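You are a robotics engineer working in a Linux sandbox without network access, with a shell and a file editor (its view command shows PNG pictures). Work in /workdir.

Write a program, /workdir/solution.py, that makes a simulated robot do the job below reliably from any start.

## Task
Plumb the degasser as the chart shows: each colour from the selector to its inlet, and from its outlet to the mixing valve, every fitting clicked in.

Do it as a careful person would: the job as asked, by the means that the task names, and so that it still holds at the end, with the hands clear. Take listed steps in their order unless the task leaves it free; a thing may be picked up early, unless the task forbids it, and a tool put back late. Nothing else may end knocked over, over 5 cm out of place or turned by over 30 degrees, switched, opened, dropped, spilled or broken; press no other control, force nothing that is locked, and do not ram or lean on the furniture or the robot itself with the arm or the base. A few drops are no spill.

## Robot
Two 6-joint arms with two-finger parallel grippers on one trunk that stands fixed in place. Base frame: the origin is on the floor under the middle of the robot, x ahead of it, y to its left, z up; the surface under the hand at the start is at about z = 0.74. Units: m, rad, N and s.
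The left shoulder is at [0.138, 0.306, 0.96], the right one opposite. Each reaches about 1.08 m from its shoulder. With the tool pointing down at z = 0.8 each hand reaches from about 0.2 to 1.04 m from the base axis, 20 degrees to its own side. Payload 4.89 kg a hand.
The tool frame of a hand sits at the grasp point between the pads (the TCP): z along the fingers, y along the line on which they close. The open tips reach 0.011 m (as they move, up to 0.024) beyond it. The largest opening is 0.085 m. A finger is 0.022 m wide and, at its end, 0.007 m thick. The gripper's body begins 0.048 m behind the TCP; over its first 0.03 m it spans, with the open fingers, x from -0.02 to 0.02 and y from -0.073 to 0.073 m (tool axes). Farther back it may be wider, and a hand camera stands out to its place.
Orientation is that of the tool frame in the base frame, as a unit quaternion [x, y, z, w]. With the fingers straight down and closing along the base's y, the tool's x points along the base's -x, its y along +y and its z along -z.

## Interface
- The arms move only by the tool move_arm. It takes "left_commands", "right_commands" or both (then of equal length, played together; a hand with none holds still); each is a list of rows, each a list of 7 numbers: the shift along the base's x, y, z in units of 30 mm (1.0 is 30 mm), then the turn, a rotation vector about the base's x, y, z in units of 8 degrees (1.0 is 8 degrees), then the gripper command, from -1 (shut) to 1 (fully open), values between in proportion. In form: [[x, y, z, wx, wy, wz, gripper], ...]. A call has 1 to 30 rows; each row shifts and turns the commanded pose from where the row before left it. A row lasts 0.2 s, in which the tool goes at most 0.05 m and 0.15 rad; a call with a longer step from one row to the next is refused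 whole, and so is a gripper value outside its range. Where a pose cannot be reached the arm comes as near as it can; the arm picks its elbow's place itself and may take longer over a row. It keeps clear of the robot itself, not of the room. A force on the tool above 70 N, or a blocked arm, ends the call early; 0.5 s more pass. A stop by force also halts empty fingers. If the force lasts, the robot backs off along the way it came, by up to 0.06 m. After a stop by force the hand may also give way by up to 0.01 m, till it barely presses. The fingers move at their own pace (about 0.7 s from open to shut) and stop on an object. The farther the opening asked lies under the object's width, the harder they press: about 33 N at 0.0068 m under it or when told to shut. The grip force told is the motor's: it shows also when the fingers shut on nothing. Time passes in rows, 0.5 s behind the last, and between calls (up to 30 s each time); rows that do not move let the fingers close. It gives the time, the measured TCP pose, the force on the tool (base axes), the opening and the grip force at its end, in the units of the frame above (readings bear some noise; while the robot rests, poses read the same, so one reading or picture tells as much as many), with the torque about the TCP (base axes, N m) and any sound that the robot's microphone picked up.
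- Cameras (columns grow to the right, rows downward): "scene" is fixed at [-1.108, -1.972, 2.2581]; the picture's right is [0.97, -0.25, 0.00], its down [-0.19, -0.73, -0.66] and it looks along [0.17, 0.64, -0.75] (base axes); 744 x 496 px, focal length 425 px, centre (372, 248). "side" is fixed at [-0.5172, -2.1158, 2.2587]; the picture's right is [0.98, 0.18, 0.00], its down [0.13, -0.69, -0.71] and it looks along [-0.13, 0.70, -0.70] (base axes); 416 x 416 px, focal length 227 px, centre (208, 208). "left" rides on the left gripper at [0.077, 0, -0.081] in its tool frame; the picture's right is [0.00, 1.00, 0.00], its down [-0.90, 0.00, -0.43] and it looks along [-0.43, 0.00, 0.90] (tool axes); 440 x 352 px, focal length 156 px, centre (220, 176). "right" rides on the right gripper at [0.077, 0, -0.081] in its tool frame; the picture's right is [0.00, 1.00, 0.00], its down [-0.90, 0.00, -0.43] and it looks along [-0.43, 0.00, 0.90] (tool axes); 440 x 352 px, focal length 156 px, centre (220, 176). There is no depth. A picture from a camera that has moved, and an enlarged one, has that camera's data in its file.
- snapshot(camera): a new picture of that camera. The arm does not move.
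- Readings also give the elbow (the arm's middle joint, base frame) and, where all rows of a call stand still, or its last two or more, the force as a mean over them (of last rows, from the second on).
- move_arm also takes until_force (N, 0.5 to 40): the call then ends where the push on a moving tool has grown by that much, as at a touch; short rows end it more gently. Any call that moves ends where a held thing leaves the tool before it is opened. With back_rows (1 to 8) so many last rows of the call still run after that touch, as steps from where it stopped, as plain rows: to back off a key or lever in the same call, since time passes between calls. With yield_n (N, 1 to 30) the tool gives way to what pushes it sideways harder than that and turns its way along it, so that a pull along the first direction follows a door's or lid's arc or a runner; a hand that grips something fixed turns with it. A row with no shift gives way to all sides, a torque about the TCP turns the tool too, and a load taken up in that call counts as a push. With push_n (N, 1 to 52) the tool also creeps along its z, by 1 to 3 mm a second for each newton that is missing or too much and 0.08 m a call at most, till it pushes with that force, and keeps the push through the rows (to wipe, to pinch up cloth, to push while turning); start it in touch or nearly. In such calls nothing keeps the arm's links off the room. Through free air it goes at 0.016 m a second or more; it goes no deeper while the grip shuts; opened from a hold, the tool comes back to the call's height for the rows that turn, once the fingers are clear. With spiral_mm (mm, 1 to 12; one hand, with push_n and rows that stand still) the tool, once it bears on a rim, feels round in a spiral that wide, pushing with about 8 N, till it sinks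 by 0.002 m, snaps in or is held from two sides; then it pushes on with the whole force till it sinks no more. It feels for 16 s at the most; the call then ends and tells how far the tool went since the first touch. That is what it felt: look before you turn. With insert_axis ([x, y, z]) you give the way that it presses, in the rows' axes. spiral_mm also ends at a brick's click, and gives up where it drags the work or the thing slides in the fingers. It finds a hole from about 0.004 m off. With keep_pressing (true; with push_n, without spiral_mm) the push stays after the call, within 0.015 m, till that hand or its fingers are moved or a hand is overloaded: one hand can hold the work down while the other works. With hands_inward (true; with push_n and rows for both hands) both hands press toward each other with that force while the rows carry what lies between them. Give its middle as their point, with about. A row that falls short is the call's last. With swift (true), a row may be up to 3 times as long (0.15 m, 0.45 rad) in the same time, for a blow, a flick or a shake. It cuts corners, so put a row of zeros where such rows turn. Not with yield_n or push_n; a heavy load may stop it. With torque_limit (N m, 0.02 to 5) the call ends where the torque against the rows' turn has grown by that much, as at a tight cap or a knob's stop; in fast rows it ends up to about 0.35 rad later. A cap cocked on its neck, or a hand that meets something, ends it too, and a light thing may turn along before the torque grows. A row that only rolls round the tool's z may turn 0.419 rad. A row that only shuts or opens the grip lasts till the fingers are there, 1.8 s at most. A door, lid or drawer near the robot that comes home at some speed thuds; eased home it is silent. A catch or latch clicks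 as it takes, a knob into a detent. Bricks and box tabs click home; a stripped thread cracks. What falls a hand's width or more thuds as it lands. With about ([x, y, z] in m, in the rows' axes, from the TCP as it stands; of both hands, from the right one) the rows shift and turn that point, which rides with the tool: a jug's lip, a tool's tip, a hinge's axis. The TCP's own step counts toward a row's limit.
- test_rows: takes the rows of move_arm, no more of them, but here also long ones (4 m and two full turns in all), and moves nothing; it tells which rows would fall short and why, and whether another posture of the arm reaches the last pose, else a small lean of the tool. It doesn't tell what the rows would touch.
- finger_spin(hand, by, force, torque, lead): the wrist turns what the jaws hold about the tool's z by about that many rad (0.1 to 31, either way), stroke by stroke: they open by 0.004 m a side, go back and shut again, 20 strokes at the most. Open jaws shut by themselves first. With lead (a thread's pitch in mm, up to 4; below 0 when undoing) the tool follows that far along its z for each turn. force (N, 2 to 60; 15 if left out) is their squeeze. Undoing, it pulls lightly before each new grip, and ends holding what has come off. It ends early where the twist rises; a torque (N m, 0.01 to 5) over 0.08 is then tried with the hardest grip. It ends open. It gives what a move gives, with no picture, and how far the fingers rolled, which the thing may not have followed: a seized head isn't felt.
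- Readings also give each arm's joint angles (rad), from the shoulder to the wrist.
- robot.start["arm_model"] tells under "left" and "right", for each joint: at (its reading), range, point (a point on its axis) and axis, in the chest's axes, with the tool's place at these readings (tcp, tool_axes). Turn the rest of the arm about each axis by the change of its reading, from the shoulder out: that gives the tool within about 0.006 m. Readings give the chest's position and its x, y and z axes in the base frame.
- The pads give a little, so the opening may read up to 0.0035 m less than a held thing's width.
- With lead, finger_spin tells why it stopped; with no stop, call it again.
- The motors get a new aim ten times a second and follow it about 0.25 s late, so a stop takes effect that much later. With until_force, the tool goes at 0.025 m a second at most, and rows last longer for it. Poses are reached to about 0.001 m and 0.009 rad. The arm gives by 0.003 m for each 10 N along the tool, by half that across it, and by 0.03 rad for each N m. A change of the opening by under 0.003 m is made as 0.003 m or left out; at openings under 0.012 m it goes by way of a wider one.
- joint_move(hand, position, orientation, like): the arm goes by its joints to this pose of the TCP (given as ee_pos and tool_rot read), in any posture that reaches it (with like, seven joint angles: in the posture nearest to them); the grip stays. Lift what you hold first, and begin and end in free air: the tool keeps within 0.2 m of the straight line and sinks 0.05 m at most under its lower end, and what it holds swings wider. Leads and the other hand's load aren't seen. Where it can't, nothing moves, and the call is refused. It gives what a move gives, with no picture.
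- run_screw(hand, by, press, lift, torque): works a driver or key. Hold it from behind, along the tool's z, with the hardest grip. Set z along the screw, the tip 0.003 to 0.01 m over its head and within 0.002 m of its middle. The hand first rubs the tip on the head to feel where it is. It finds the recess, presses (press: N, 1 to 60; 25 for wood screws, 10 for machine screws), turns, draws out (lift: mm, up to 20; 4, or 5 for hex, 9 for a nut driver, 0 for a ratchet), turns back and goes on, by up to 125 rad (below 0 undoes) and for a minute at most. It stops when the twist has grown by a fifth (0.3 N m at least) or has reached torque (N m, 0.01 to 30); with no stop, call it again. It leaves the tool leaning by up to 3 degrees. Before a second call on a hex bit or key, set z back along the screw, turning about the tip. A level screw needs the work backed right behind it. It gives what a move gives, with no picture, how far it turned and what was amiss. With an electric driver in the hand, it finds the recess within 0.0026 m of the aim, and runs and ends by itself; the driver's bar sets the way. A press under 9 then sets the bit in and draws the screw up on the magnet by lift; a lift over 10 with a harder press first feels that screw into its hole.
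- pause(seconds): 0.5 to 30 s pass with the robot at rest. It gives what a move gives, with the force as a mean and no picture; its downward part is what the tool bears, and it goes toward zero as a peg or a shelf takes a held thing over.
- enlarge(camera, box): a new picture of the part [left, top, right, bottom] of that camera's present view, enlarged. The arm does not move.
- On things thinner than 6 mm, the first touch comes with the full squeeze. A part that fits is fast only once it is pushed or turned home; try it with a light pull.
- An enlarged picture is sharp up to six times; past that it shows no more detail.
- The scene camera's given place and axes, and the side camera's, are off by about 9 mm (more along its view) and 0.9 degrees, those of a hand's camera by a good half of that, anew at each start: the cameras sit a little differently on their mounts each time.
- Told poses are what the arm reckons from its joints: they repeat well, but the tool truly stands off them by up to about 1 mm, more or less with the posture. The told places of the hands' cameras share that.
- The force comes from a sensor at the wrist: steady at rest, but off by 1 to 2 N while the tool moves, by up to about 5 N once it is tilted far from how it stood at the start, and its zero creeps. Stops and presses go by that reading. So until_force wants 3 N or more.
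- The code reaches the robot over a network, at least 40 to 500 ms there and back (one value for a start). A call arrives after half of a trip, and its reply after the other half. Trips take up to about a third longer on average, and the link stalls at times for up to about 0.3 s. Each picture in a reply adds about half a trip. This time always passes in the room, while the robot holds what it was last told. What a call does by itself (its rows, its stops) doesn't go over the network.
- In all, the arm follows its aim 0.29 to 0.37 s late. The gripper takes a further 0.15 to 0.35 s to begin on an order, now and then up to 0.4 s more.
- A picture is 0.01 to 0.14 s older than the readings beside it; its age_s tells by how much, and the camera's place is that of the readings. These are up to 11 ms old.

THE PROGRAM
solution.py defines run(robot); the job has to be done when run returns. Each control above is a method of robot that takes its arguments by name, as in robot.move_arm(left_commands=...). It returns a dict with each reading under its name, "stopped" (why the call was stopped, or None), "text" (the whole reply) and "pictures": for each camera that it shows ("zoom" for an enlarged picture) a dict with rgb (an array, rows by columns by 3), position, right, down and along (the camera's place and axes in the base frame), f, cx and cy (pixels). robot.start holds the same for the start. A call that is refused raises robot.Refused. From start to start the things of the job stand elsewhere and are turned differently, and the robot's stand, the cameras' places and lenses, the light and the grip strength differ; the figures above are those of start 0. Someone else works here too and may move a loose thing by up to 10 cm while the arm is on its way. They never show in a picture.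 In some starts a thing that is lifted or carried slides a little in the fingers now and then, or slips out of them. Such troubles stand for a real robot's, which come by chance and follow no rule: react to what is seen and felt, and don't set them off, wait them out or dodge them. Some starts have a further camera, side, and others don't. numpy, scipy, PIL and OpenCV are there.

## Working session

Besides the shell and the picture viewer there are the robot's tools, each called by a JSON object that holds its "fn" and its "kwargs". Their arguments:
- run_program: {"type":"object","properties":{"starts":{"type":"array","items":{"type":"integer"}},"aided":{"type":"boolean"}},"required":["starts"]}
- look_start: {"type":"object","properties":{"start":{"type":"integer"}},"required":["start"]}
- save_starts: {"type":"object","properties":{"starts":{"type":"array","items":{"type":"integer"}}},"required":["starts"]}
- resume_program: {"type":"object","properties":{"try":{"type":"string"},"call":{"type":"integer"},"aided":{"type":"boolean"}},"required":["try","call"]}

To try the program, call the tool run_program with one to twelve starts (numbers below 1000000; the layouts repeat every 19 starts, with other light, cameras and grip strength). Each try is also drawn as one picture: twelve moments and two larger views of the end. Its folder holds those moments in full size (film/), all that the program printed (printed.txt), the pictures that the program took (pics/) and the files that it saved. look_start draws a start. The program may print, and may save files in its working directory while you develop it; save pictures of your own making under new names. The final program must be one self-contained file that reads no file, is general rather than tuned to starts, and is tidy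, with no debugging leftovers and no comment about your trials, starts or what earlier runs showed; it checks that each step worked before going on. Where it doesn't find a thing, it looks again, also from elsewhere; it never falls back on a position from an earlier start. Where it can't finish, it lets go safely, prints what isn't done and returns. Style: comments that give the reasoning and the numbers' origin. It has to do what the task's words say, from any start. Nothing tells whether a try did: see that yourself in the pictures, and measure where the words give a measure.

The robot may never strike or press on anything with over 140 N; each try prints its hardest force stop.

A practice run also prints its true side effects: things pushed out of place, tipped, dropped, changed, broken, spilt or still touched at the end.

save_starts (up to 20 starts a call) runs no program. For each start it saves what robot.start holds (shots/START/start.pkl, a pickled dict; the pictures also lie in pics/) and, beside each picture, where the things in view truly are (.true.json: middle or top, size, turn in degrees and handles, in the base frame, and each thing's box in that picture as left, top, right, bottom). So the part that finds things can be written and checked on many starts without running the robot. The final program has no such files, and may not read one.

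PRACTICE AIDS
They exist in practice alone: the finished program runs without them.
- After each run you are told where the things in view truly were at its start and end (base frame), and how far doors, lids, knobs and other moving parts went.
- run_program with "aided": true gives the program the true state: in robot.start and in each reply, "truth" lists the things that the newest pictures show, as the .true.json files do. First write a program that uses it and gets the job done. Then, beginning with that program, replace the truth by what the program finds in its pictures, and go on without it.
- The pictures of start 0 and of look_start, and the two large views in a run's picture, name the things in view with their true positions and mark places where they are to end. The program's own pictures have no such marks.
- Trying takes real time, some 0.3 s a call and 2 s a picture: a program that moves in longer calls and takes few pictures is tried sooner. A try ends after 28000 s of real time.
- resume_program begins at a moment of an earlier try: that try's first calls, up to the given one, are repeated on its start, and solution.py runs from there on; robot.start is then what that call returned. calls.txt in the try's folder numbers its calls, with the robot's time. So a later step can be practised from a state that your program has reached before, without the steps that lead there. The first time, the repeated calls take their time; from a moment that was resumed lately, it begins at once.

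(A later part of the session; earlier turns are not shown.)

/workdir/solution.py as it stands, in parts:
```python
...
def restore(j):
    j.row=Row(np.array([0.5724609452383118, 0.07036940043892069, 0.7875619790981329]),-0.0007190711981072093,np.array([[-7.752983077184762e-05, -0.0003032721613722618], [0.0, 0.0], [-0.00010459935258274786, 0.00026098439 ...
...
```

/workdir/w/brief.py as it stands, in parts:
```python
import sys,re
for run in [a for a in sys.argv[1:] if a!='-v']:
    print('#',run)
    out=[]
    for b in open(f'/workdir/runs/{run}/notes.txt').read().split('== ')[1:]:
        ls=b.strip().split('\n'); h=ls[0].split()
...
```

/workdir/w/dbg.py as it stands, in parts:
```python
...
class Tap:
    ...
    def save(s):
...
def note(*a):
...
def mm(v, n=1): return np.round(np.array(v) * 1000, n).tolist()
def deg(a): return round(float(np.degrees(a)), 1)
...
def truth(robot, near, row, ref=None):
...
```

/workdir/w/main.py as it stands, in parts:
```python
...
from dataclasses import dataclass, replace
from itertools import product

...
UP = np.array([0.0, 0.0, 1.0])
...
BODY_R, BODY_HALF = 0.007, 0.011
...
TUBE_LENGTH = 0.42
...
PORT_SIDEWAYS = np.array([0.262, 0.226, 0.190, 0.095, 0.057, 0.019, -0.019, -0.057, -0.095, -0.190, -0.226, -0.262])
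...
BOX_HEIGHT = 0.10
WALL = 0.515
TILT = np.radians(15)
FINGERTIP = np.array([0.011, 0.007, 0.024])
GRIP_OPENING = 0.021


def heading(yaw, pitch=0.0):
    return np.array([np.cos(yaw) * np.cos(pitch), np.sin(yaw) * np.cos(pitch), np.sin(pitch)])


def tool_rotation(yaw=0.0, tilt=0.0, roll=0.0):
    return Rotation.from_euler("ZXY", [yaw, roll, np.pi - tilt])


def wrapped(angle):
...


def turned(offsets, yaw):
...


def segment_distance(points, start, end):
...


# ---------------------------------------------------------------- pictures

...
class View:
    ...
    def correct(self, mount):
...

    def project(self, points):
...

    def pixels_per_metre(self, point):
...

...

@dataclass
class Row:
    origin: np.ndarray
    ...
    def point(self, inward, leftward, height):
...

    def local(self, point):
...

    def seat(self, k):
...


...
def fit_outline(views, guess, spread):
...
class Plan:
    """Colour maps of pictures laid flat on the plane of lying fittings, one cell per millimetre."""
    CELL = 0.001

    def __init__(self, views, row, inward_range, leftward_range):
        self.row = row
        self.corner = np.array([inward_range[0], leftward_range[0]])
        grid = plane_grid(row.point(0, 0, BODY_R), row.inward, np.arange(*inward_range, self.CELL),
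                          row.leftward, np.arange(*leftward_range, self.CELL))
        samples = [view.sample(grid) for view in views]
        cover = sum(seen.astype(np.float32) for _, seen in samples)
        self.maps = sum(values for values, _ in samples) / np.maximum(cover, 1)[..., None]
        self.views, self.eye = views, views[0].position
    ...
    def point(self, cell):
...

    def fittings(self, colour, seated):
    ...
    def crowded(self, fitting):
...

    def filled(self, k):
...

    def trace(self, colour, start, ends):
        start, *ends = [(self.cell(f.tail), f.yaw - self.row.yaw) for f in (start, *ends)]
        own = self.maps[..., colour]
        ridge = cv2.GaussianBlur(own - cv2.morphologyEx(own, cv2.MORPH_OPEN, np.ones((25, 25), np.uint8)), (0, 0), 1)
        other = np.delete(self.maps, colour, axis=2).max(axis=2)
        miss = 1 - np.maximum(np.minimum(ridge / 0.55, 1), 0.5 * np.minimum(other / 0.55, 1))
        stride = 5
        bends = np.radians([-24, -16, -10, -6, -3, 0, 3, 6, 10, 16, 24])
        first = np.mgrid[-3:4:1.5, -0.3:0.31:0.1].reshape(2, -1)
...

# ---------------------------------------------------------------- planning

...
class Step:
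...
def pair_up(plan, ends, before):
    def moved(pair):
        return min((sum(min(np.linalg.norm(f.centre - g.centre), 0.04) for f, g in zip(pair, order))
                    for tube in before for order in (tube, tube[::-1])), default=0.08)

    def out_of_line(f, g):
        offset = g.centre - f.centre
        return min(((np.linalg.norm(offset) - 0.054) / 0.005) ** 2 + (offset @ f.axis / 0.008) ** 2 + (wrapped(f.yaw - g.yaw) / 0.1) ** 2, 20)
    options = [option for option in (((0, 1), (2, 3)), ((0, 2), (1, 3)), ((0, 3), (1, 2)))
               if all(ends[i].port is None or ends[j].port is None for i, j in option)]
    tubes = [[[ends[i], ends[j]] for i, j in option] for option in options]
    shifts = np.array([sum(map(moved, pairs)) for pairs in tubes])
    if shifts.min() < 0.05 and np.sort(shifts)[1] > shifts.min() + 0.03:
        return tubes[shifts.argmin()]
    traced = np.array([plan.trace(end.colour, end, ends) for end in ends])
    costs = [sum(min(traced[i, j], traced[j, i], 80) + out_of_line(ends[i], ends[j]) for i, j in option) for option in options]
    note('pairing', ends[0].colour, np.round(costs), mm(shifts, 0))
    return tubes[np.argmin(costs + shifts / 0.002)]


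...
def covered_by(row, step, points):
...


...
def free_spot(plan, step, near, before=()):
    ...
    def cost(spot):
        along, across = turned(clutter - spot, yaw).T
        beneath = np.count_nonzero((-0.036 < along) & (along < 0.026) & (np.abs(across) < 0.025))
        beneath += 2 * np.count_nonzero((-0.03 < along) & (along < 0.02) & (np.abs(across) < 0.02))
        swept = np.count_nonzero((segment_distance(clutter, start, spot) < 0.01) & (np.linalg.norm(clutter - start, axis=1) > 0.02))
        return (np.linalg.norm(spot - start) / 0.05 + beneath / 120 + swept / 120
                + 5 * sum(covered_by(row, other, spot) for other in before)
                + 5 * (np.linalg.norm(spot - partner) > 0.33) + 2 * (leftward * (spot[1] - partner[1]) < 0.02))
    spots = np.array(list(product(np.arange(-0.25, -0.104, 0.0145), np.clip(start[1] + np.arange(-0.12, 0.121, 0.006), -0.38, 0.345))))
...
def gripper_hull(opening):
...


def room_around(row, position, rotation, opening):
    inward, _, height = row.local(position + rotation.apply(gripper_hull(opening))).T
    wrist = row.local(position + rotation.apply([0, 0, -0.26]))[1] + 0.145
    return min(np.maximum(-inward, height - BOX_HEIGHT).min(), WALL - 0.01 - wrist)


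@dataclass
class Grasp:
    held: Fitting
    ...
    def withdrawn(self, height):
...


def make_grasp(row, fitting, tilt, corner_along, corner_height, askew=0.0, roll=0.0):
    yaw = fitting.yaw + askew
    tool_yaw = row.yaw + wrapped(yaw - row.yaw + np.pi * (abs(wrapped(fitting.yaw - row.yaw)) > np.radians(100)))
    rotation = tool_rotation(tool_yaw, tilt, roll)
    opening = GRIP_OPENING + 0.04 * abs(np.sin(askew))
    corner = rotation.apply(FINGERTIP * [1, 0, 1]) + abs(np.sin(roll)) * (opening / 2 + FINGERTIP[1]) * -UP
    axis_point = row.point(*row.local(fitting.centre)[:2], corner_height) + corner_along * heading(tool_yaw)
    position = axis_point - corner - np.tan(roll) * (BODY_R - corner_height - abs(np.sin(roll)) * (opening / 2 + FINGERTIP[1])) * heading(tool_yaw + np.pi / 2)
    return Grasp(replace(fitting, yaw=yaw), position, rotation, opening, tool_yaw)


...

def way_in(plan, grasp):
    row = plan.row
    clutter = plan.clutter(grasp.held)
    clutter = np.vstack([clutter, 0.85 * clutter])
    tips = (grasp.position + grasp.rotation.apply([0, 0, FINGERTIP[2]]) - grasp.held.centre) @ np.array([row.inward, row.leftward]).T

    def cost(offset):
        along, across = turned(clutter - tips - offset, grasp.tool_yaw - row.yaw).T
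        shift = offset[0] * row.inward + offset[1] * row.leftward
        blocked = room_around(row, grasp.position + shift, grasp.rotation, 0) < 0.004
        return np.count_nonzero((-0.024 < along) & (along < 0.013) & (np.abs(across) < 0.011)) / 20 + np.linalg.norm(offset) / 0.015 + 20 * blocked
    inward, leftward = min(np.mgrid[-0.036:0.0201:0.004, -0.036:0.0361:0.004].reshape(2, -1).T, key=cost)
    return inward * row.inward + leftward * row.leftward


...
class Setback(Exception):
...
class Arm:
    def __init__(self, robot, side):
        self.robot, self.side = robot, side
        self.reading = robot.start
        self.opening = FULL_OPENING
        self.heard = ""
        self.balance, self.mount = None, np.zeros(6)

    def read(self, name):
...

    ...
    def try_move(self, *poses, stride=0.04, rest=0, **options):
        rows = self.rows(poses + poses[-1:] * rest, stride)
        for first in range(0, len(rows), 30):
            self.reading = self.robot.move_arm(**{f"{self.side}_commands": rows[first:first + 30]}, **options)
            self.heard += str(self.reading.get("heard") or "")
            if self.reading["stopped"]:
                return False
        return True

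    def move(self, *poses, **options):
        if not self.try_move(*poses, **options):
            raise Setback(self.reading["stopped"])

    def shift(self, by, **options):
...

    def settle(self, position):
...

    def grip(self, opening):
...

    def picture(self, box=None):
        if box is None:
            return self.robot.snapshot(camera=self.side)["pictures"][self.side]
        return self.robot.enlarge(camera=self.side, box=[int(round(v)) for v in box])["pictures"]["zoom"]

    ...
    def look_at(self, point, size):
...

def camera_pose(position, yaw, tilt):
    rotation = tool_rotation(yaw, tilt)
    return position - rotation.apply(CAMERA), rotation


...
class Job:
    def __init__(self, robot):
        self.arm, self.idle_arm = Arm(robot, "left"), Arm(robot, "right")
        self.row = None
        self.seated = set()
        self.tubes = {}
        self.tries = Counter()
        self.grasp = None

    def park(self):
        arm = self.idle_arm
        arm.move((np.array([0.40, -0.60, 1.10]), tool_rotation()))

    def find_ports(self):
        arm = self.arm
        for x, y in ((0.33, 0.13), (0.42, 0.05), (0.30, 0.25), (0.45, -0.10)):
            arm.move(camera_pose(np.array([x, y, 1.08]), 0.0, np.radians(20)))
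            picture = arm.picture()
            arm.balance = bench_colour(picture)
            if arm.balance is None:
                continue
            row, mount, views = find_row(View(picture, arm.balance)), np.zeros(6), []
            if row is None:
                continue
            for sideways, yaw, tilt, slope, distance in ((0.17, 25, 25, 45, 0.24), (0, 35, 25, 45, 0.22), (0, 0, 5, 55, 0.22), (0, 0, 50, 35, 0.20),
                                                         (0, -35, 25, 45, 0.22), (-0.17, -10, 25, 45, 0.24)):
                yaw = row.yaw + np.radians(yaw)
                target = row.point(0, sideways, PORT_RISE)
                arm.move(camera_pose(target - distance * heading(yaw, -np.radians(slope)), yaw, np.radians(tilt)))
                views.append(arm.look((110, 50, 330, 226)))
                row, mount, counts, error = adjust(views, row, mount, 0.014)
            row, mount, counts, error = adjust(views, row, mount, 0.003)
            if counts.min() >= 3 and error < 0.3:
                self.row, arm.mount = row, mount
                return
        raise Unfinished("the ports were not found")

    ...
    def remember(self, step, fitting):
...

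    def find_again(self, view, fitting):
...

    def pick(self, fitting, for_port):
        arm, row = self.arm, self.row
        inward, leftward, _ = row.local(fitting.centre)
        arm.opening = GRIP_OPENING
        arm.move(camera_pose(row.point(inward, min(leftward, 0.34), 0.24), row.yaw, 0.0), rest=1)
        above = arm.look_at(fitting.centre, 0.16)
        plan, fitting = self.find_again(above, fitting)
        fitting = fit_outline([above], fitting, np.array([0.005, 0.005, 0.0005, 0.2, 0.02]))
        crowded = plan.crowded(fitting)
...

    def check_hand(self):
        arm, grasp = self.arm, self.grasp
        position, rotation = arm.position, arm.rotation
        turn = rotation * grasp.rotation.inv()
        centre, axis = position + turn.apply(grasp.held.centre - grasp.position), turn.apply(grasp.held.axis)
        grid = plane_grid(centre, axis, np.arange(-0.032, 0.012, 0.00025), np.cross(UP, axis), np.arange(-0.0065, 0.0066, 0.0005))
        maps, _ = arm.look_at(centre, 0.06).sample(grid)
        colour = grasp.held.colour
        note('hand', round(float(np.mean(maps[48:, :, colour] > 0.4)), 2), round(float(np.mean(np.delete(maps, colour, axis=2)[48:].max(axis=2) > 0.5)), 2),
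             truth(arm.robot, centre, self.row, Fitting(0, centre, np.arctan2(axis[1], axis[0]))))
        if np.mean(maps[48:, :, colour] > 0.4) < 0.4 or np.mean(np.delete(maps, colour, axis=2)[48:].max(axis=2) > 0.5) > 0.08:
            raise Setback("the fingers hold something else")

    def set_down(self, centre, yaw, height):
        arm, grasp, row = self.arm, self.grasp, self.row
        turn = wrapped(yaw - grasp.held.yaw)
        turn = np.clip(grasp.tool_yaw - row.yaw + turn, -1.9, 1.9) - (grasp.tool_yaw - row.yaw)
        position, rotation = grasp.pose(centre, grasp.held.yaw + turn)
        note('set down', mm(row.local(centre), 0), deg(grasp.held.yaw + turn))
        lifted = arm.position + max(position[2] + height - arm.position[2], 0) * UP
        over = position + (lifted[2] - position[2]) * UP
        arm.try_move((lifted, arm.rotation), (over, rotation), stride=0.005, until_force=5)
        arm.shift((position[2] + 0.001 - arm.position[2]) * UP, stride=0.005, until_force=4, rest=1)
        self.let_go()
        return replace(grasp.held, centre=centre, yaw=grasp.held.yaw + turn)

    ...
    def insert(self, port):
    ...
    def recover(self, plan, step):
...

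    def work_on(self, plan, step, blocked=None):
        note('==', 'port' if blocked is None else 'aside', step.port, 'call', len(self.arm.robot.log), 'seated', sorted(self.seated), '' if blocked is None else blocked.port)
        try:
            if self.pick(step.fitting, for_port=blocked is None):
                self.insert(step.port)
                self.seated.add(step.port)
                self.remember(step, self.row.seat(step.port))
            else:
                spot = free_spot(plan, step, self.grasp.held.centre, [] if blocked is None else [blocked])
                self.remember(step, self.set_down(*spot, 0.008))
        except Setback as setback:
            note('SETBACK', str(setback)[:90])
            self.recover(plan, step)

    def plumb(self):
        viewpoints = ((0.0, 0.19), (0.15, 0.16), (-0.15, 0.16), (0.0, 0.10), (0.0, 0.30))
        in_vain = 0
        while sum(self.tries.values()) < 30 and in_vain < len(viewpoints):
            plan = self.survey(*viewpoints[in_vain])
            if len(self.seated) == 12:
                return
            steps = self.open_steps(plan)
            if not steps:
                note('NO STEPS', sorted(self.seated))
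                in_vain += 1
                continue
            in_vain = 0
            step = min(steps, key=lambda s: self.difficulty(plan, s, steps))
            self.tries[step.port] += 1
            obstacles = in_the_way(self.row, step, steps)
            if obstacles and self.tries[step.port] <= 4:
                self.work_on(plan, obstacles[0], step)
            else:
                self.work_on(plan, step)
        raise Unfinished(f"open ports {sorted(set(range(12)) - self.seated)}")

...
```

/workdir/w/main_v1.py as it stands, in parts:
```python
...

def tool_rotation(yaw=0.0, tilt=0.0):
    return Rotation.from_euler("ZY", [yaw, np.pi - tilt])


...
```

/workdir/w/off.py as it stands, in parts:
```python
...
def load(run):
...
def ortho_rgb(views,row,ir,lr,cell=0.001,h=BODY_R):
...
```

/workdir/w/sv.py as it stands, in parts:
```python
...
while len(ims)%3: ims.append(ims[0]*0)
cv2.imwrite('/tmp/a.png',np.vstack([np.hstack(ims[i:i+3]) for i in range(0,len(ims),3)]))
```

```bash
cd /workdir/w && cp main.py main_v2.py && python3 - <<'E'
s=open('main.py').read()
def rep(a,b):
    global s
    assert s.count(a)==1,(s.count(a),a)
    s=s.replace(a,b)
def between(a,b,new):
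    global s
    i=s.index(a); j=s.index(b,i); s=s[:i]+new+s[j:]
rep("TILT = np.radians(15)\n","SHOULDER = np.array([0.06, 0.42])\n")
between("    def trace(self, colour, start, ends):","# ---------------------------------------------------------------- planning",'''    def follow(self, fitting):
        own = self.maps[..., fitting.colour]
        ridge = cv2.GaussianBlur(own - cv2.morphologyEx(own, cv2.MORPH_OPEN, np.ones((25, 25), np.uint8)), (0, 0), 1)
        other = np.delete(self.maps, fitting.colour, axis=2).max(axis=2)
        miss = 1 - np.maximum(np.minimum(ridge / 0.55, 1), 0.5 * np.minimum(other / 0.55, 1))
        bends = np.radians([-24, -16, -10, -6, -3, 0, 3, 6, 10, 16, 24])
        aside, askew = np.mgrid[-3:4:1.5, -0.3:0.31:0.1].reshape(2, -1)
        yaw = fitting.yaw - self.row.yaw
        angle = yaw + np.pi + askew
        paths = (self.cell(fitting.tail) + aside[:, None] * heading(yaw + np.pi / 2)[:2])[:, None]
        bend, cost = np.zeros(len(angle)), np.zeros(len(angle))
        while True:
            parent = np.repeat(np.arange(len(angle)), len(bends))
            new_bend = np.tile(bends, len(angle))
            angle = angle[parent] + new_bend
            cell = paths[parent, -1] + self.STRIDE / self.CELL * np.c_[np.cos(angle), np.sin(angle)]
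            cost = (cost[parent] + ndimage.map_coordinates(miss, cell.T, order=1, cval=0.7)
                    + 2 * new_bend ** 2 + 8 * (new_bend - bend[parent]) ** 2)
            order = np.argsort(cost)[:12000]
            state = np.round(np.c_[cell[order] / 1.5, angle[order] / 0.08]).astype(np.int64) @ [1 << 32, 1 << 16, 1]
            keep = order[np.sort(np.unique(state, return_index=True)[1])[:3000]]
            paths = np.concatenate([paths[parent[keep]], cell[keep, None]], axis=1)
            angle, bend, cost = angle[keep], new_bend[keep], cost[keep]
            yield paths, angle, cost

    def course(self, fitting, length):
        paths, _, _ = next(islice(self.follow(fitting), int(length / self.STRIDE), None))
        return np.array([self.point(cell) for cell in paths[0]])

    def trace(self, start, ends):
        best = np.full(len(ends), np.inf)
        for length, (paths, angle, cost) in zip(np.arange(self.STRIDE, 1.25 * TUBE_LENGTH, self.STRIDE), self.follow(start)):
            for n, end in enumerate(ends):
                gap = np.linalg.norm(paths[:, -1] - self.cell(end.tail), axis=1)
                kink = wrapped(angle + self.row.yaw - end.yaw)
                total = cost * TUBE_LENGTH / length + (gap / 4) ** 2 + (kink / 0.4) ** 2 + ((length - TUBE_LENGTH) / 0.015) ** 2
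                best[n] = min(best[n], total.min())
        return best


''')
rep("    CELL = 0.001\n","    CELL = 0.001\n    STRIDE = 0.005\n")
rep("from itertools import product","from itertools import islice, product")
rep("plan.trace(end.colour, end, ends)","plan.trace(end, ends)")
rep("""        return (np.linalg.norm(spot - start) / 0.05 + beneath / 120 + swept / 120
                + 5 * sum(covered_by(row, other, spot) for other in before)
""","""        return (np.linalg.norm(spot - start) / 0.05 + abs(spot[1] - PORT_SIDEWAYS[step.port]) / 0.12 + beneath / 120 + swept / 120
                + 5 * sum(covered_by(row, other, spot) for other in before)
                + 3 * (np.linalg.norm(spot - row.local(fitting.centre)[:2]) < 0.025)
                + 10 * (np.linalg.norm(row.point(spot[0] - 0.07, spot[1], 0)[:2] - SHOULDER) < 0.285)
""")
between("def room_around(","@dataclass\nclass Grasp",'''def room_around(row, position, rotation, opening):
    inward, _, height = row.local(position + rotation.apply(gripper_hull(opening))).T
    wrist = position + rotation.apply([0, 0, -0.28])
    return min(np.maximum(-inward, height - BOX_HEIGHT).min(), WALL - 0.155 - row.local(wrist)[1],
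               np.linalg.norm(wrist[:2] - SHOULDER) - 0.275)


''')
between("def make_grasp(","def way_in(",'''def make_grasp(row, fitting, point, yaw, lean, rear, height, opening=GRIP_OPENING):
    tool_yaw = row.yaw + wrapped(yaw - row.yaw + np.pi * (abs(wrapped(yaw - row.yaw)) > np.radians(100)))
    rotation = tool_rotation(tool_yaw, np.radians(lean))
    corner = row.point(*row.local(point)[:2], height) - rear * heading(tool_yaw)
    return Grasp(fitting, corner - rotation.apply(FINGERTIP * [1, 0, 1]), rotation, opening, tool_yaw)


def body_grasp(row, fitting, style):
    return make_grasp(row, fitting, fitting.centre, fitting.yaw, *style)


def tube_grasp(plan, fitting, wanted):
    row, course = plan.row, plan.course(fitting, 0.17)
    points = row.local(course)[:, :2]
    clutter = plan.clutter(fitting) + row.local(fitting.centre)[:2]
    clutter = clutter[np.min([segment_distance(clutter, *ends) for ends in zip(points, points[1:])], axis=0) > 0.004]
    choices = []
    for n in range(4, len(course) - 4):
        direction = course[n - 2] - course[n + 2]
        grasp = make_grasp(row, fitting, course[n], np.arctan2(direction[1], direction[0]), 0, FINGERTIP[0], -0.001, 0.016)
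        along, across = turned(clutter - points[n], grasp.tool_yaw - row.yaw).T
        cost = np.count_nonzero((np.abs(along) < 0.015) & (np.abs(across) < 0.018)) / 25 + abs(n * plan.STRIDE - wanted) / 0.04
        if room_around(row, grasp.position, grasp.rotation, grasp.opening) > 0.004:
            choices.append((cost + 3 * (points[n, 0] > -0.07), grasp))
    if not choices:
        raise Setback("the tube is out of reach")
    note('NOTE pinch', mm(row.local(min(choices, key=lambda c: c[0])[1].position), 0), round(min(c[0] for c in choices), 1))
    return min(choices, key=lambda choice: choice[0])[1]


''')
rep("GRIP_OPENING = 0.021\n","""GRIP_OPENING = 0.021
LOW_GRIP = (11, 0.015, 0.0008)
HIGH_GRIP = (11, 0.015, 0.0035)
SHIFTING_GRIPS = ((8, 0.010, 0.0036), (0, 0.011, 0.0036), (20, 0.008, 0.0036), (30, 0.006, 0.0036))
""")
rep('''            if self.reading["stopped"]:
                return False
''','''            self.trouble = self.reading["stopped"] or ("out of reach" if "out of reach" in self.reading["text"] else None)
            if self.trouble:
                return False
''')
rep('raise Setback(self.reading["stopped"])','raise Setback(self.trouble)')
rep('''        self.heard = ""
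        self.balance''','''        self.heard, self.trouble = "", None
        self.balance''')
rep("        self.tries = Counter()\n","        self.tries, self.misses, self.shifts = Counter(), Counter(), Counter()\n")
rep("np.array([0.40, -0.60, 1.10])","np.array([0.36, -0.70, 1.12])")
between("    def pick(self","    def check_hand(",'''    def close_up(self, fitting):
        arm, row = self.arm, self.row
        inward, leftward, _ = row.local(fitting.centre)
        arm.opening = GRIP_OPENING
        arm.move(camera_pose(row.point(inward, min(leftward, 0.34), 0.24), row.yaw, 0.0), rest=1)
        plan, fitting = self.find_again(arm.look_at(fitting.centre, 0.16), fitting)
        return plan, fit_outline(plan.views, fitting, np.array([0.005, 0.005, 0.0005, 0.2, 0.02]))

    def choose_grip(self, plan, fitting, port, for_port):
        row = self.row
        inward, leftward, _ = row.local(fitting.centre)
        styles = SHIFTING_GRIPS
        if inward > -0.07 and any(abs(PORT_SIDEWAYS[k] - leftward) < 0.04 for k in self.seated):
            styles = SHIFTING_GRIPS[::-1]
        elif for_port and abs(wrapped(fitting.yaw - row.yaw)) < np.radians(95):
            styles = (LOW_GRIP,) * (not plan.crowded(fitting)) + (HIGH_GRIP,) * (self.shifts[port] % 2) + styles
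        for style in styles if self.misses[port] % 2 == 0 else ():
            grasp = body_grasp(row, fitting, style)
            if room_around(row, grasp.position, grasp.rotation, grasp.opening) > 0.004:
                return style
        return None

    def take_body(self, plan, fitting, style):
        arm, row = self.arm, self.row
        grasp = body_grasp(row, fitting, style)
        arm.move(grasp.withdrawn(0.125), grasp.withdrawn(0.06), rest=1)
        slanted = arm.look_at(fitting.centre, 0.11)
        self.find_again(slanted, fitting)
        fitting = fit_outline([*plan.views, slanted], fitting, np.array([0.005, 0.005, 0.002, 0.2, 0.1]))
        note('lying', mm(row.local(fitting.centre)), deg(fitting.yaw), deg(fitting.pitch), round(fitting.quality, 2), truth(arm.robot, fitting.centre, row))
        height = np.clip(row.local(fitting.centre)[2], BODY_R, BODY_R + 0.004) if plan.crowded(fitting) else BODY_R
        grasp = body_grasp(row, replace(fitting, centre=row.point(*row.local(fitting.centre)[:2], height), pitch=0.0), style)
        self.close_on(grasp, way_in(plan, grasp) if plan.crowded(fitting) else np.zeros(3))
        if arm.read("grip_width") < 0.009:
            raise Setback("the fingers shut on nothing")

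    def take_tube(self, fitting, wanted):
        arm = self.arm
        inward, leftward, _ = self.row.local(fitting.centre)
        plan = Plan([arm.look_at(fitting.centre, 0.40)], self.row, (inward - 0.2, -0.003), (leftward - 0.2, leftward + 0.2))
        grasp = tube_grasp(plan, fitting, wanted)
        arm.move(grasp.withdrawn(0.125), grasp.withdrawn(0.06), rest=1)
        self.close_on(grasp, np.zeros(3))

    def close_on(self, grasp, aside):
        arm = self.arm
        low, rotation = grasp.withdrawn(0.012)
        if np.linalg.norm(aside) > 0.003:
            note('way in', mm(aside))
            arm.opening = 0.0
            arm.move((grasp.withdrawn(0.06)[0] + aside, rotation), stride=0.01, rest=2)
            arm.move((low + aside, rotation), (low, rotation), stride=0.005, until_force=5)
            arm.grip(grasp.opening)
        else:
            arm.opening = grasp.opening
            arm.move((low, rotation), stride=0.005, until_force=5, rest=1)
        arm.settle(low)
        if not arm.shift(grasp.position - arm.position, stride=0.003, until_force=4, rest=1):
            note('touch', mm(arm.position - grasp.position), arm.read('ft_force'))
        if (arm.position - grasp.position)[2] > 0.0036:
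            raise Setback("something lies under a finger")
        arm.grip(0)
        note('grip', mm(arm.read('grip_width')), arm.read('grip_force'), arm.read('mean force'), mm(arm.position - grasp.position))
        sideways = arm.rotation.apply([0, 1, 0])
        centre = grasp.held.centre + sideways * ((arm.position - grasp.position) @ sideways)
        self.grasp = replace(grasp, held=replace(grasp.held, centre=centre), position=arm.position)

''')
rep('''        if np.mean(maps[48:, :, colour] > 0.4) < 0.4 or''','''        if abs(arm.read("grip_width") - 0.0138) > 0.0008 or np.mean(maps[48:, :, colour] > 0.4) < 0.4 or''')
rep('''        arm.try_move((lifted, arm.rotation), (over, rotation), stride=0.005, until_force=5)
''','''        if not arm.try_move((lifted, arm.rotation), (over, rotation), stride=0.005, until_force=5):
            note('NOTE drag stopped', arm.trouble[-130:-70], mm(over - arm.position, 0))
''')
between("    def work_on(self","    def plumb(",'''    def work_on(self, plan, step, blocked=None):
        note('==', 'port' if blocked is None else 'aside', step.port, 'call', len(self.arm.robot.log), 'seated', sorted(self.seated), '' if blocked is None else blocked.port)
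        port, before = step.port, [] if blocked is None else [blocked]
        try:
            near, fitting = self.close_up(step.fitting)
            style = self.choose_grip(near, fitting, port, blocked is None)
            note('above', mm(self.row.local(fitting.centre)), deg(fitting.yaw), round(fitting.quality, 2), 'crowded' * bool(near.crowded(fitting)), {LOW_GRIP: 'low', HIGH_GRIP: 'HIGH', None: 'TUBE'}.get(style) or f'lean{style[0]}')
            self.misses[port] += 1
            if style is None:
                self.take_tube(fitting, 0.025 + 0.02 * (self.tries[port] % 3))
            else:
                self.take_body(near, fitting, style)
            self.misses[port] = 0
            self.shifts[port] += blocked is None
            if style in (LOW_GRIP, HIGH_GRIP):
                self.insert(port)
                self.seated.add(port)
                self.remember(step, self.row.seat(port))
            else:
                spot, yaw = free_spot(plan, step, fitting.centre, before)
                self.remember(step, self.set_down(spot, fitting.yaw if style is None else yaw, 0.008))
        except Setback as setback:
            note('SETBACK', str(setback)[:90])
            self.recover(plan, step)

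''')
rep('''def tool_rotation(yaw=0.0, tilt=0.0, roll=0.0):
    return Rotation.from_euler("ZXY", [yaw, roll, np.pi - tilt])''','''def tool_rotation(yaw=0.0, tilt=0.0):
    return Rotation.from_euler("ZY", [yaw, np.pi - tilt])''')
open('main.py','w').write(s)
E
cat > d10.py <<'E'
from off import *
import main
main.note_fill=lambda *a:None; main.note=print; main.mm=lambda v,n=1:np.round(np.array(v)*1000,n).tolist()
ims=[]
for run,i,c,n in (('014_start11',124,0,(-15,175)),('014_start11',124,1,(-18,72)),('014_start17',259,1,(-82,-89)),('014_start11',175,1,(-103,47))):
    L,row,mount,bal=load(run)
    v=[View(list(L[j][2]['pictures'].values())[0],bal).correct(mount) for j in (i,i+1)]
    plan=Plan(v,row,(-0.40,-0.003),(-0.5,0.5)); seated={k for k in range(12) if plan.filled(k)}
    f=min(plan.fittings(c,seated),key=lambda f:np.linalg.norm(row.local(f.centre)[:2]*1000-n))
    print([ (st[0],round(1000*room_around(row,(g:=body_grasp(row,f,st)).position,g.rotation,g.opening),1)) for st in (LOW_GRIP,)+SHIFTING_GRIPS])
    t=time.time(); g=tube_grasp(plan,f,0.025); print(time.time()-t)
    partner=row.seat(0 if c==0 else 5 if run[-2:]=='11' else 6)
    spot,yaw=free_spot(plan,Step(f,3 if c==0 else 1 if run[-2:]=='11' else 10,partner),f.centre)
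    im=ortho_rgb(v,row,(-0.40,-0.003),(-0.5,0.5))
    for p in plan.course(f,0.17): cv2.circle(im,plan.cell(p)[::-1].astype(int).tolist(),1,(0,0,0),-1)
    for sy in (-1,1): cv2.line(im,*[(row.local(g.position+g.rotation.apply([sx*0.011,sy*0.012,0]))[:2][::-1]*1000+[500,400]).astype(int).tolist() for sx in(-1,1)],(255,0,255),5)
    cv2.circle(im,plan.cell(spot)[::-1].astype(int).tolist(),7,(0,255,0),2)
    ims.append(im[::-1,::-1][:300,100:900])
cv2.imwrite('/tmp/a.png',np.vstack([np.hstack(ims[:2]),np.hstack(ims[2:])]))
f=row.seat(5); g=body_grasp(row,replace(f,centre=row.point(-0.011,0,0.007)),LOW_GRIP); print('room at seat',room_around(row,g.position+0.041*UP,g.rotation,0.021))
E
python3 d10.py
```

```text
[(11, np.float64(-30.5)), (8, np.float64(-28.7)), (0, np.float64(-32.4)), (20, np.float64(-25.7)), (30, np.float64(-25.5))]
NOTE pinch [-70.0, 123.0, 23.0] 0.9
0.17247605323791504
[(11, np.float64(-30.5)), (8, np.float64(-29.9)), (0, np.float64(-32.4)), (20, np.float64(-26.3)), (30, np.float64(-30.6))]
NOTE pinch [-72.0, 165.0, 23.0] 1.6
0.16083836555480957
[(11, np.float64(36.5)), (8, np.float64(27.5)), (0, np.float64(15.5)), (20, np.float64(45.7)), (30, np.float64(55.7))]
NOTE pinch [-120.0, -68.0, 23.0] 0.0
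0.16290926933288574
[(11, np.float64(39.4)), (8, np.float64(35.5)), (0, np.float64(31.1)), (20, np.float64(42.0)), (30, np.float64(47.4))]
NOTE pinch [-119.0, 90.0, 23.0] 0.0
0.1665048599243164
room at seat 0.004404201964151392
```

View /tmp/a.png

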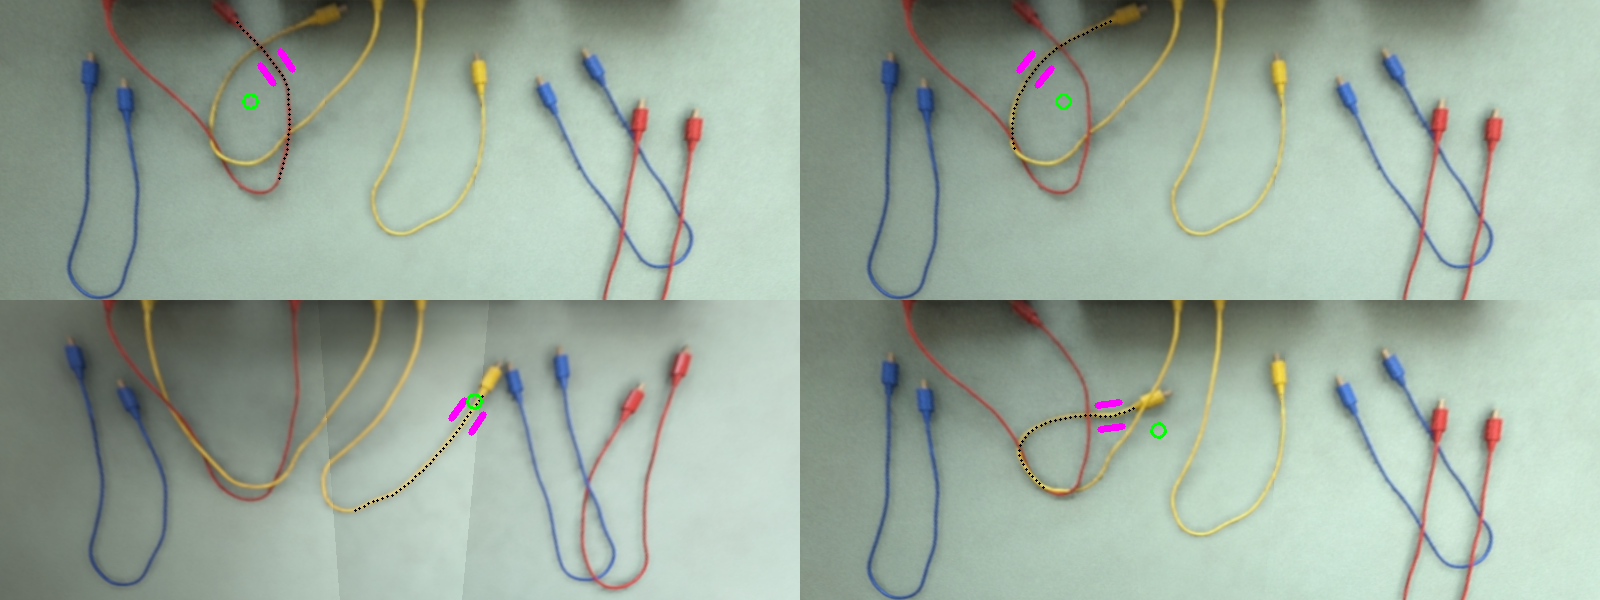

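View /workdir/start0/pics/000_scene.png

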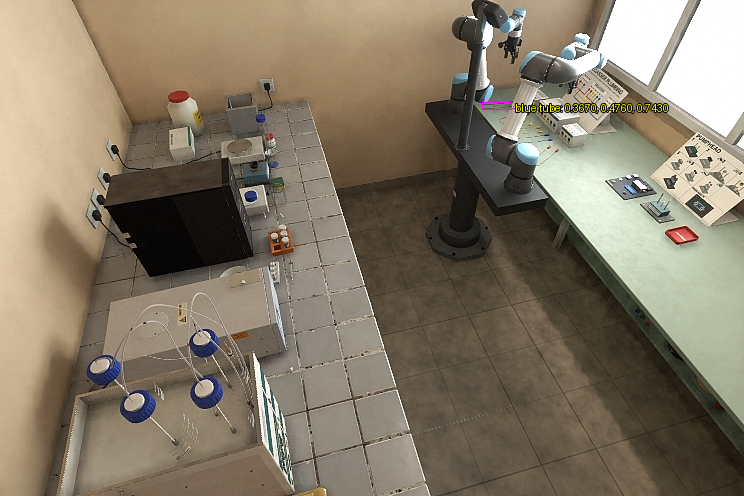

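```bash
cd /workdir/w && cat > e4.py <<'E'
def run(robot):
    robot=Tap(robot); j=Job(robot); restore(j)
    try:
        j.arm.opening=GRIP_OPENING; j.plumb(); print('all done')
    except Unfinished as e: print('UNFINISHED',e)
    finally: robot.save()
E
python3 mk.py 014_start11 e4.py
```

```text
(no output)
```

{"fn": "resume_program", "kwargs": {"try": "014_start11", "call": 123, "aided": true}}

```text
start 11: the program crashed; ended at 266 s after 4 calls; force stops 0; side effects: none; picture: runs/016_start11/film.png
truly, at the start (base frame, m): red tube middle [0.378, 0.22, 0.745]; red fitting middle [0.467, 0.305, 0.747], turned 115.0 degrees; red fitting middle [0.498, 0.261, 0.747], turned 120.0 degrees; yellow tube middle [0.405, 0.191, 0.743]; yellow fitting middle [0.531, 0.197, 0.747], turned 80.0 degrees; yellow fitting middle [0.52, 0.143, 0.747], turned 83.0 degrees; blue tube middle [0.372, 0.41, 0.743]; blue fitting middle [0.496, 0.429, 0.747], turned 87.0 degrees; blue fitting middle [0.493, 0.375, 0.747], turned 87.0 degrees; red tube middle [0.323, -0.128, 0.744]; red fitting middle [0.449, -0.12, 0.747], turned 83.0 degrees; red fitting middle [0.439, -0.174, 0.747], turned 83.0 degrees; yellow tube middle [0.37, 0.057, 0.743]; yellow fitting middle [0.49, 0.096, 0.747], turned 96.0 degrees; yellow fitting middle [0.495, 0.042, 0.747], turned 96.0 degrees; blue tube middle [0.383, -0.113, 0.743]
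truly, at the end (base frame, m): red tube middle [0.458, 0.287, 0.756]; red fitting middle [0.562, 0.382, 0.788], turned 90.0 degrees; red fitting middle [0.557, 0.294, 0.747], turned 136.0 degrees; yellow tube middle [0.475, 0.237, 0.754]; yellow fitting middle [0.555, 0.191, 0.747], turned 21.0 degrees; yellow fitting middle [0.562, 0.139, 0.788], turned 90.0 degrees; blue tube middle [0.361, 0.417, 0.743]; blue fitting middle [0.496, 0.429, 0.747], turned 87.0 degrees; blue fitting middle [0.469, 0.393, 0.747], turned 95.0 degrees; red tube middle [0.323, -0.128, 0.744]; red fitting middle [0.449, -0.12, 0.747], turned 83.0 degrees; red fitting middle [0.439, -0.174, 0.747], turned 83.0 degrees; yellow tube middle [0.416, 0.094, 0.753]; yellow fitting middle [0.562, 0.101, 0.788], turned 90.0 degrees; yellow fitting middle [0.496, 0.041, 0.747], turned 97.0 degrees; blue tube middle [0.383, -0.113, 0.743]
Traceback (most recent call last):
  File "solution.py", line 990, in run
    j.arm.opening=GRIP_OPENING; j.plumb(); print('all done')
                                ~~~~~~~^^
  File "solution.py", line 934, in plumb
    self.work_on(plan, step)
    ~~~~~~~~~~~~^^^^^^^^^^^^
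  File "solution.py", line 894, in work_on
    near, fitting = self.close_up(step.fitting)
                    ~~~~~~~~~~~~~^^^^^^^^^^^^^^
  File "solution.py", line 738, in close_up
    plan, fitting = self.find_again(arm.look_at(fitting.centre, 0.16), fitting)
                                    ~~~~~~~~~~~^^^^^^^^^^^^^^^^^^^^^^
  File "solution.py", line 629, in look_at
    view = View(self.robot.start["pictures"][self.side], (1, 1, 1))
                ~~~~~~~~~~~~~~~~~~~~~~~~~~~~^^^^^^^^^^^
KeyError: 'left'
```

```bash
cd /workdir/w && python3 - <<'E'
s=open('main.py').read()
i=s.index("    def picture(self, box=None):"); j=s.index("def camera_pose(")
s=s[:i]+'''    def snapshot(self):
        picture = self.robot.snapshot(camera=self.side)["pictures"][self.side]
        self.whole_frame = picture, self.position, self.rotation
        return picture

    def look(self, box):
        picture = self.robot.enlarge(camera=self.side, box=[int(round(v)) for v in box])["pictures"]["zoom"]
        return View(picture, self.balance).correct(self.mount)

    def look_at(self, point, size):
        picture, position, rotation = self.whole_frame
        view = View(picture, self.balance).correct(self.mount)
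        as_then = position + (rotation * self.rotation.inv()).apply(point - self.position)
        frame = np.array(view.rgb.shape[1::-1])
        half = frame / 2 * np.clip(view.pixels_per_metre(as_then) * size / frame[0], 1 / 6, 1)
        corner = np.clip(view.project(as_then) - half, 0, frame - 2 * half)
        return self.look((*corner, *(corner + 2 * half)))


'''+s[j:]
s=s.replace("picture = arm.picture()","picture = arm.snapshot()")
s=s.replace("self.balance, self.mount = None, np.zeros(6)","self.balance, self.mount, self.whole_frame = None, np.zeros(6), None")
open('main.py','w').write(s)
E
sed -i 's/j.arm.opening=GRIP_OPENING; j.plumb/j.arm.opening=GRIP_OPENING; j.arm.snapshot(); j.plumb/' e4.py; python3 mk.py 014_start11 e4.py
```

```text
(no output)
```

{"fn": "resume_program", "kwargs": {"try": "014_start11", "call": 123, "aided": true}}

```text
start 11: the program ran to its end; ended at 1293 s after 488 calls; force stops 0; side effects: none; picture: runs/017_start11/film.png
truly, at the start (base frame, m): red tube middle [0.378, 0.22, 0.745]; red fitting middle [0.467, 0.305, 0.747], turned 115.0 degrees; red fitting middle [0.498, 0.261, 0.747], turned 120.0 degrees; yellow tube middle [0.405, 0.191, 0.743]; yellow fitting middle [0.531, 0.197, 0.747], turned 80.0 degrees; yellow fitting middle [0.52, 0.143, 0.747], turned 83.0 degrees; blue tube middle [0.372, 0.41, 0.743]; blue fitting middle [0.496, 0.429, 0.747], turned 87.0 degrees; blue fitting middle [0.493, 0.375, 0.747], turned 87.0 degrees; red tube middle [0.323, -0.128, 0.744]; red fitting middle [0.449, -0.12, 0.747], turned 83.0 degrees; red fitting middle [0.439, -0.174, 0.747], turned 83.0 degrees; yellow tube middle [0.37, 0.057, 0.743]; yellow fitting middle [0.49, 0.096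, 0.747], turned 96.0 degrees; yellow fitting middle [0.495, 0.042, 0.747], turned 96.0 degrees; blue tube middle [0.383, -0.113, 0.743]
truly, at the end (base frame, m): red tube middle [0.449, 0.288, 0.762]; red fitting middle [0.562, 0.382, 0.788], turned 90.0 degrees; red fitting middle [0.562, 0.215, 0.788], turned 90.0 degrees; yellow tube middle [0.456, 0.258, 0.762]; yellow fitting middle [0.562, 0.346, 0.788], turned 90.0 degrees; yellow fitting middle [0.562, 0.139, 0.788], turned 90.0 degrees; blue tube middle [0.458, 0.185, 0.765]; blue fitting middle [0.562, 0.31, 0.788], turned 90.0 degrees; blue fitting middle [0.562, 0.063, 0.788], turned 90.0 degrees; red tube middle [0.459, 0.045, 0.765]; red fitting middle [0.562, 0.177, 0.788], turned 90.0 degrees; red fitting middle [0.562, -0.07, 0.788], turned 90.0 degrees; yellow tube middle [0.456, 0.012, 0.763]; yellow fitting middle [0.562, 0.101, 0.788], turned 90.0 degrees; yellow fitting middle [0.562, -0.106, 0.788], turned 90.0 degrees; blue tube middle [0.449, -0.06, 0.761]
all done
```

```bash
cd /workdir/w && python3 brief.py 017_start11; python3 sv.py 017_start11 0 12
```

```text
# 017_start11

  p1@5 (-18,72,-70) TUBE ->(-105,137,-70) NOTE pinch [-72.0, 167.0, 23.0] 1.1; touch [0.3, 0.3, 1.1] [-0.5  0.4  0.9] | 
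  p3@21 (-20,194,-6) low ->(-105,96,-10) tries6 SETBACK the fitting did not click | 1+ 3+ 
  a4@184 (-124,-240,-7) crowded lean8 ->(-134,-192,-5) way in [4.0, -8.0, 0.0] | 11+ 
  a4@236 (-133,-190,-2) crowded lean8 ->(-163,-196,-5)  | 10+ 
  a4@288 (-164,-194,-5) crowded lean8 ->(-134,-194,-5) way in [4.0, -8.0, 0.0] | 8+ 
  p4@338 (-131,-192,2) crowded lean8 ->(-119,-150,0) way in [0.0, -8.0, 0.0] | 9+ 
  p4@383 (-120,-146,2) crowded HIGH OK way in [12.0, 0.0, 0.0] | 
  a2@412 (-77,309,-4) lean8 ->(-105,309,0)  | 7+ 2+
```

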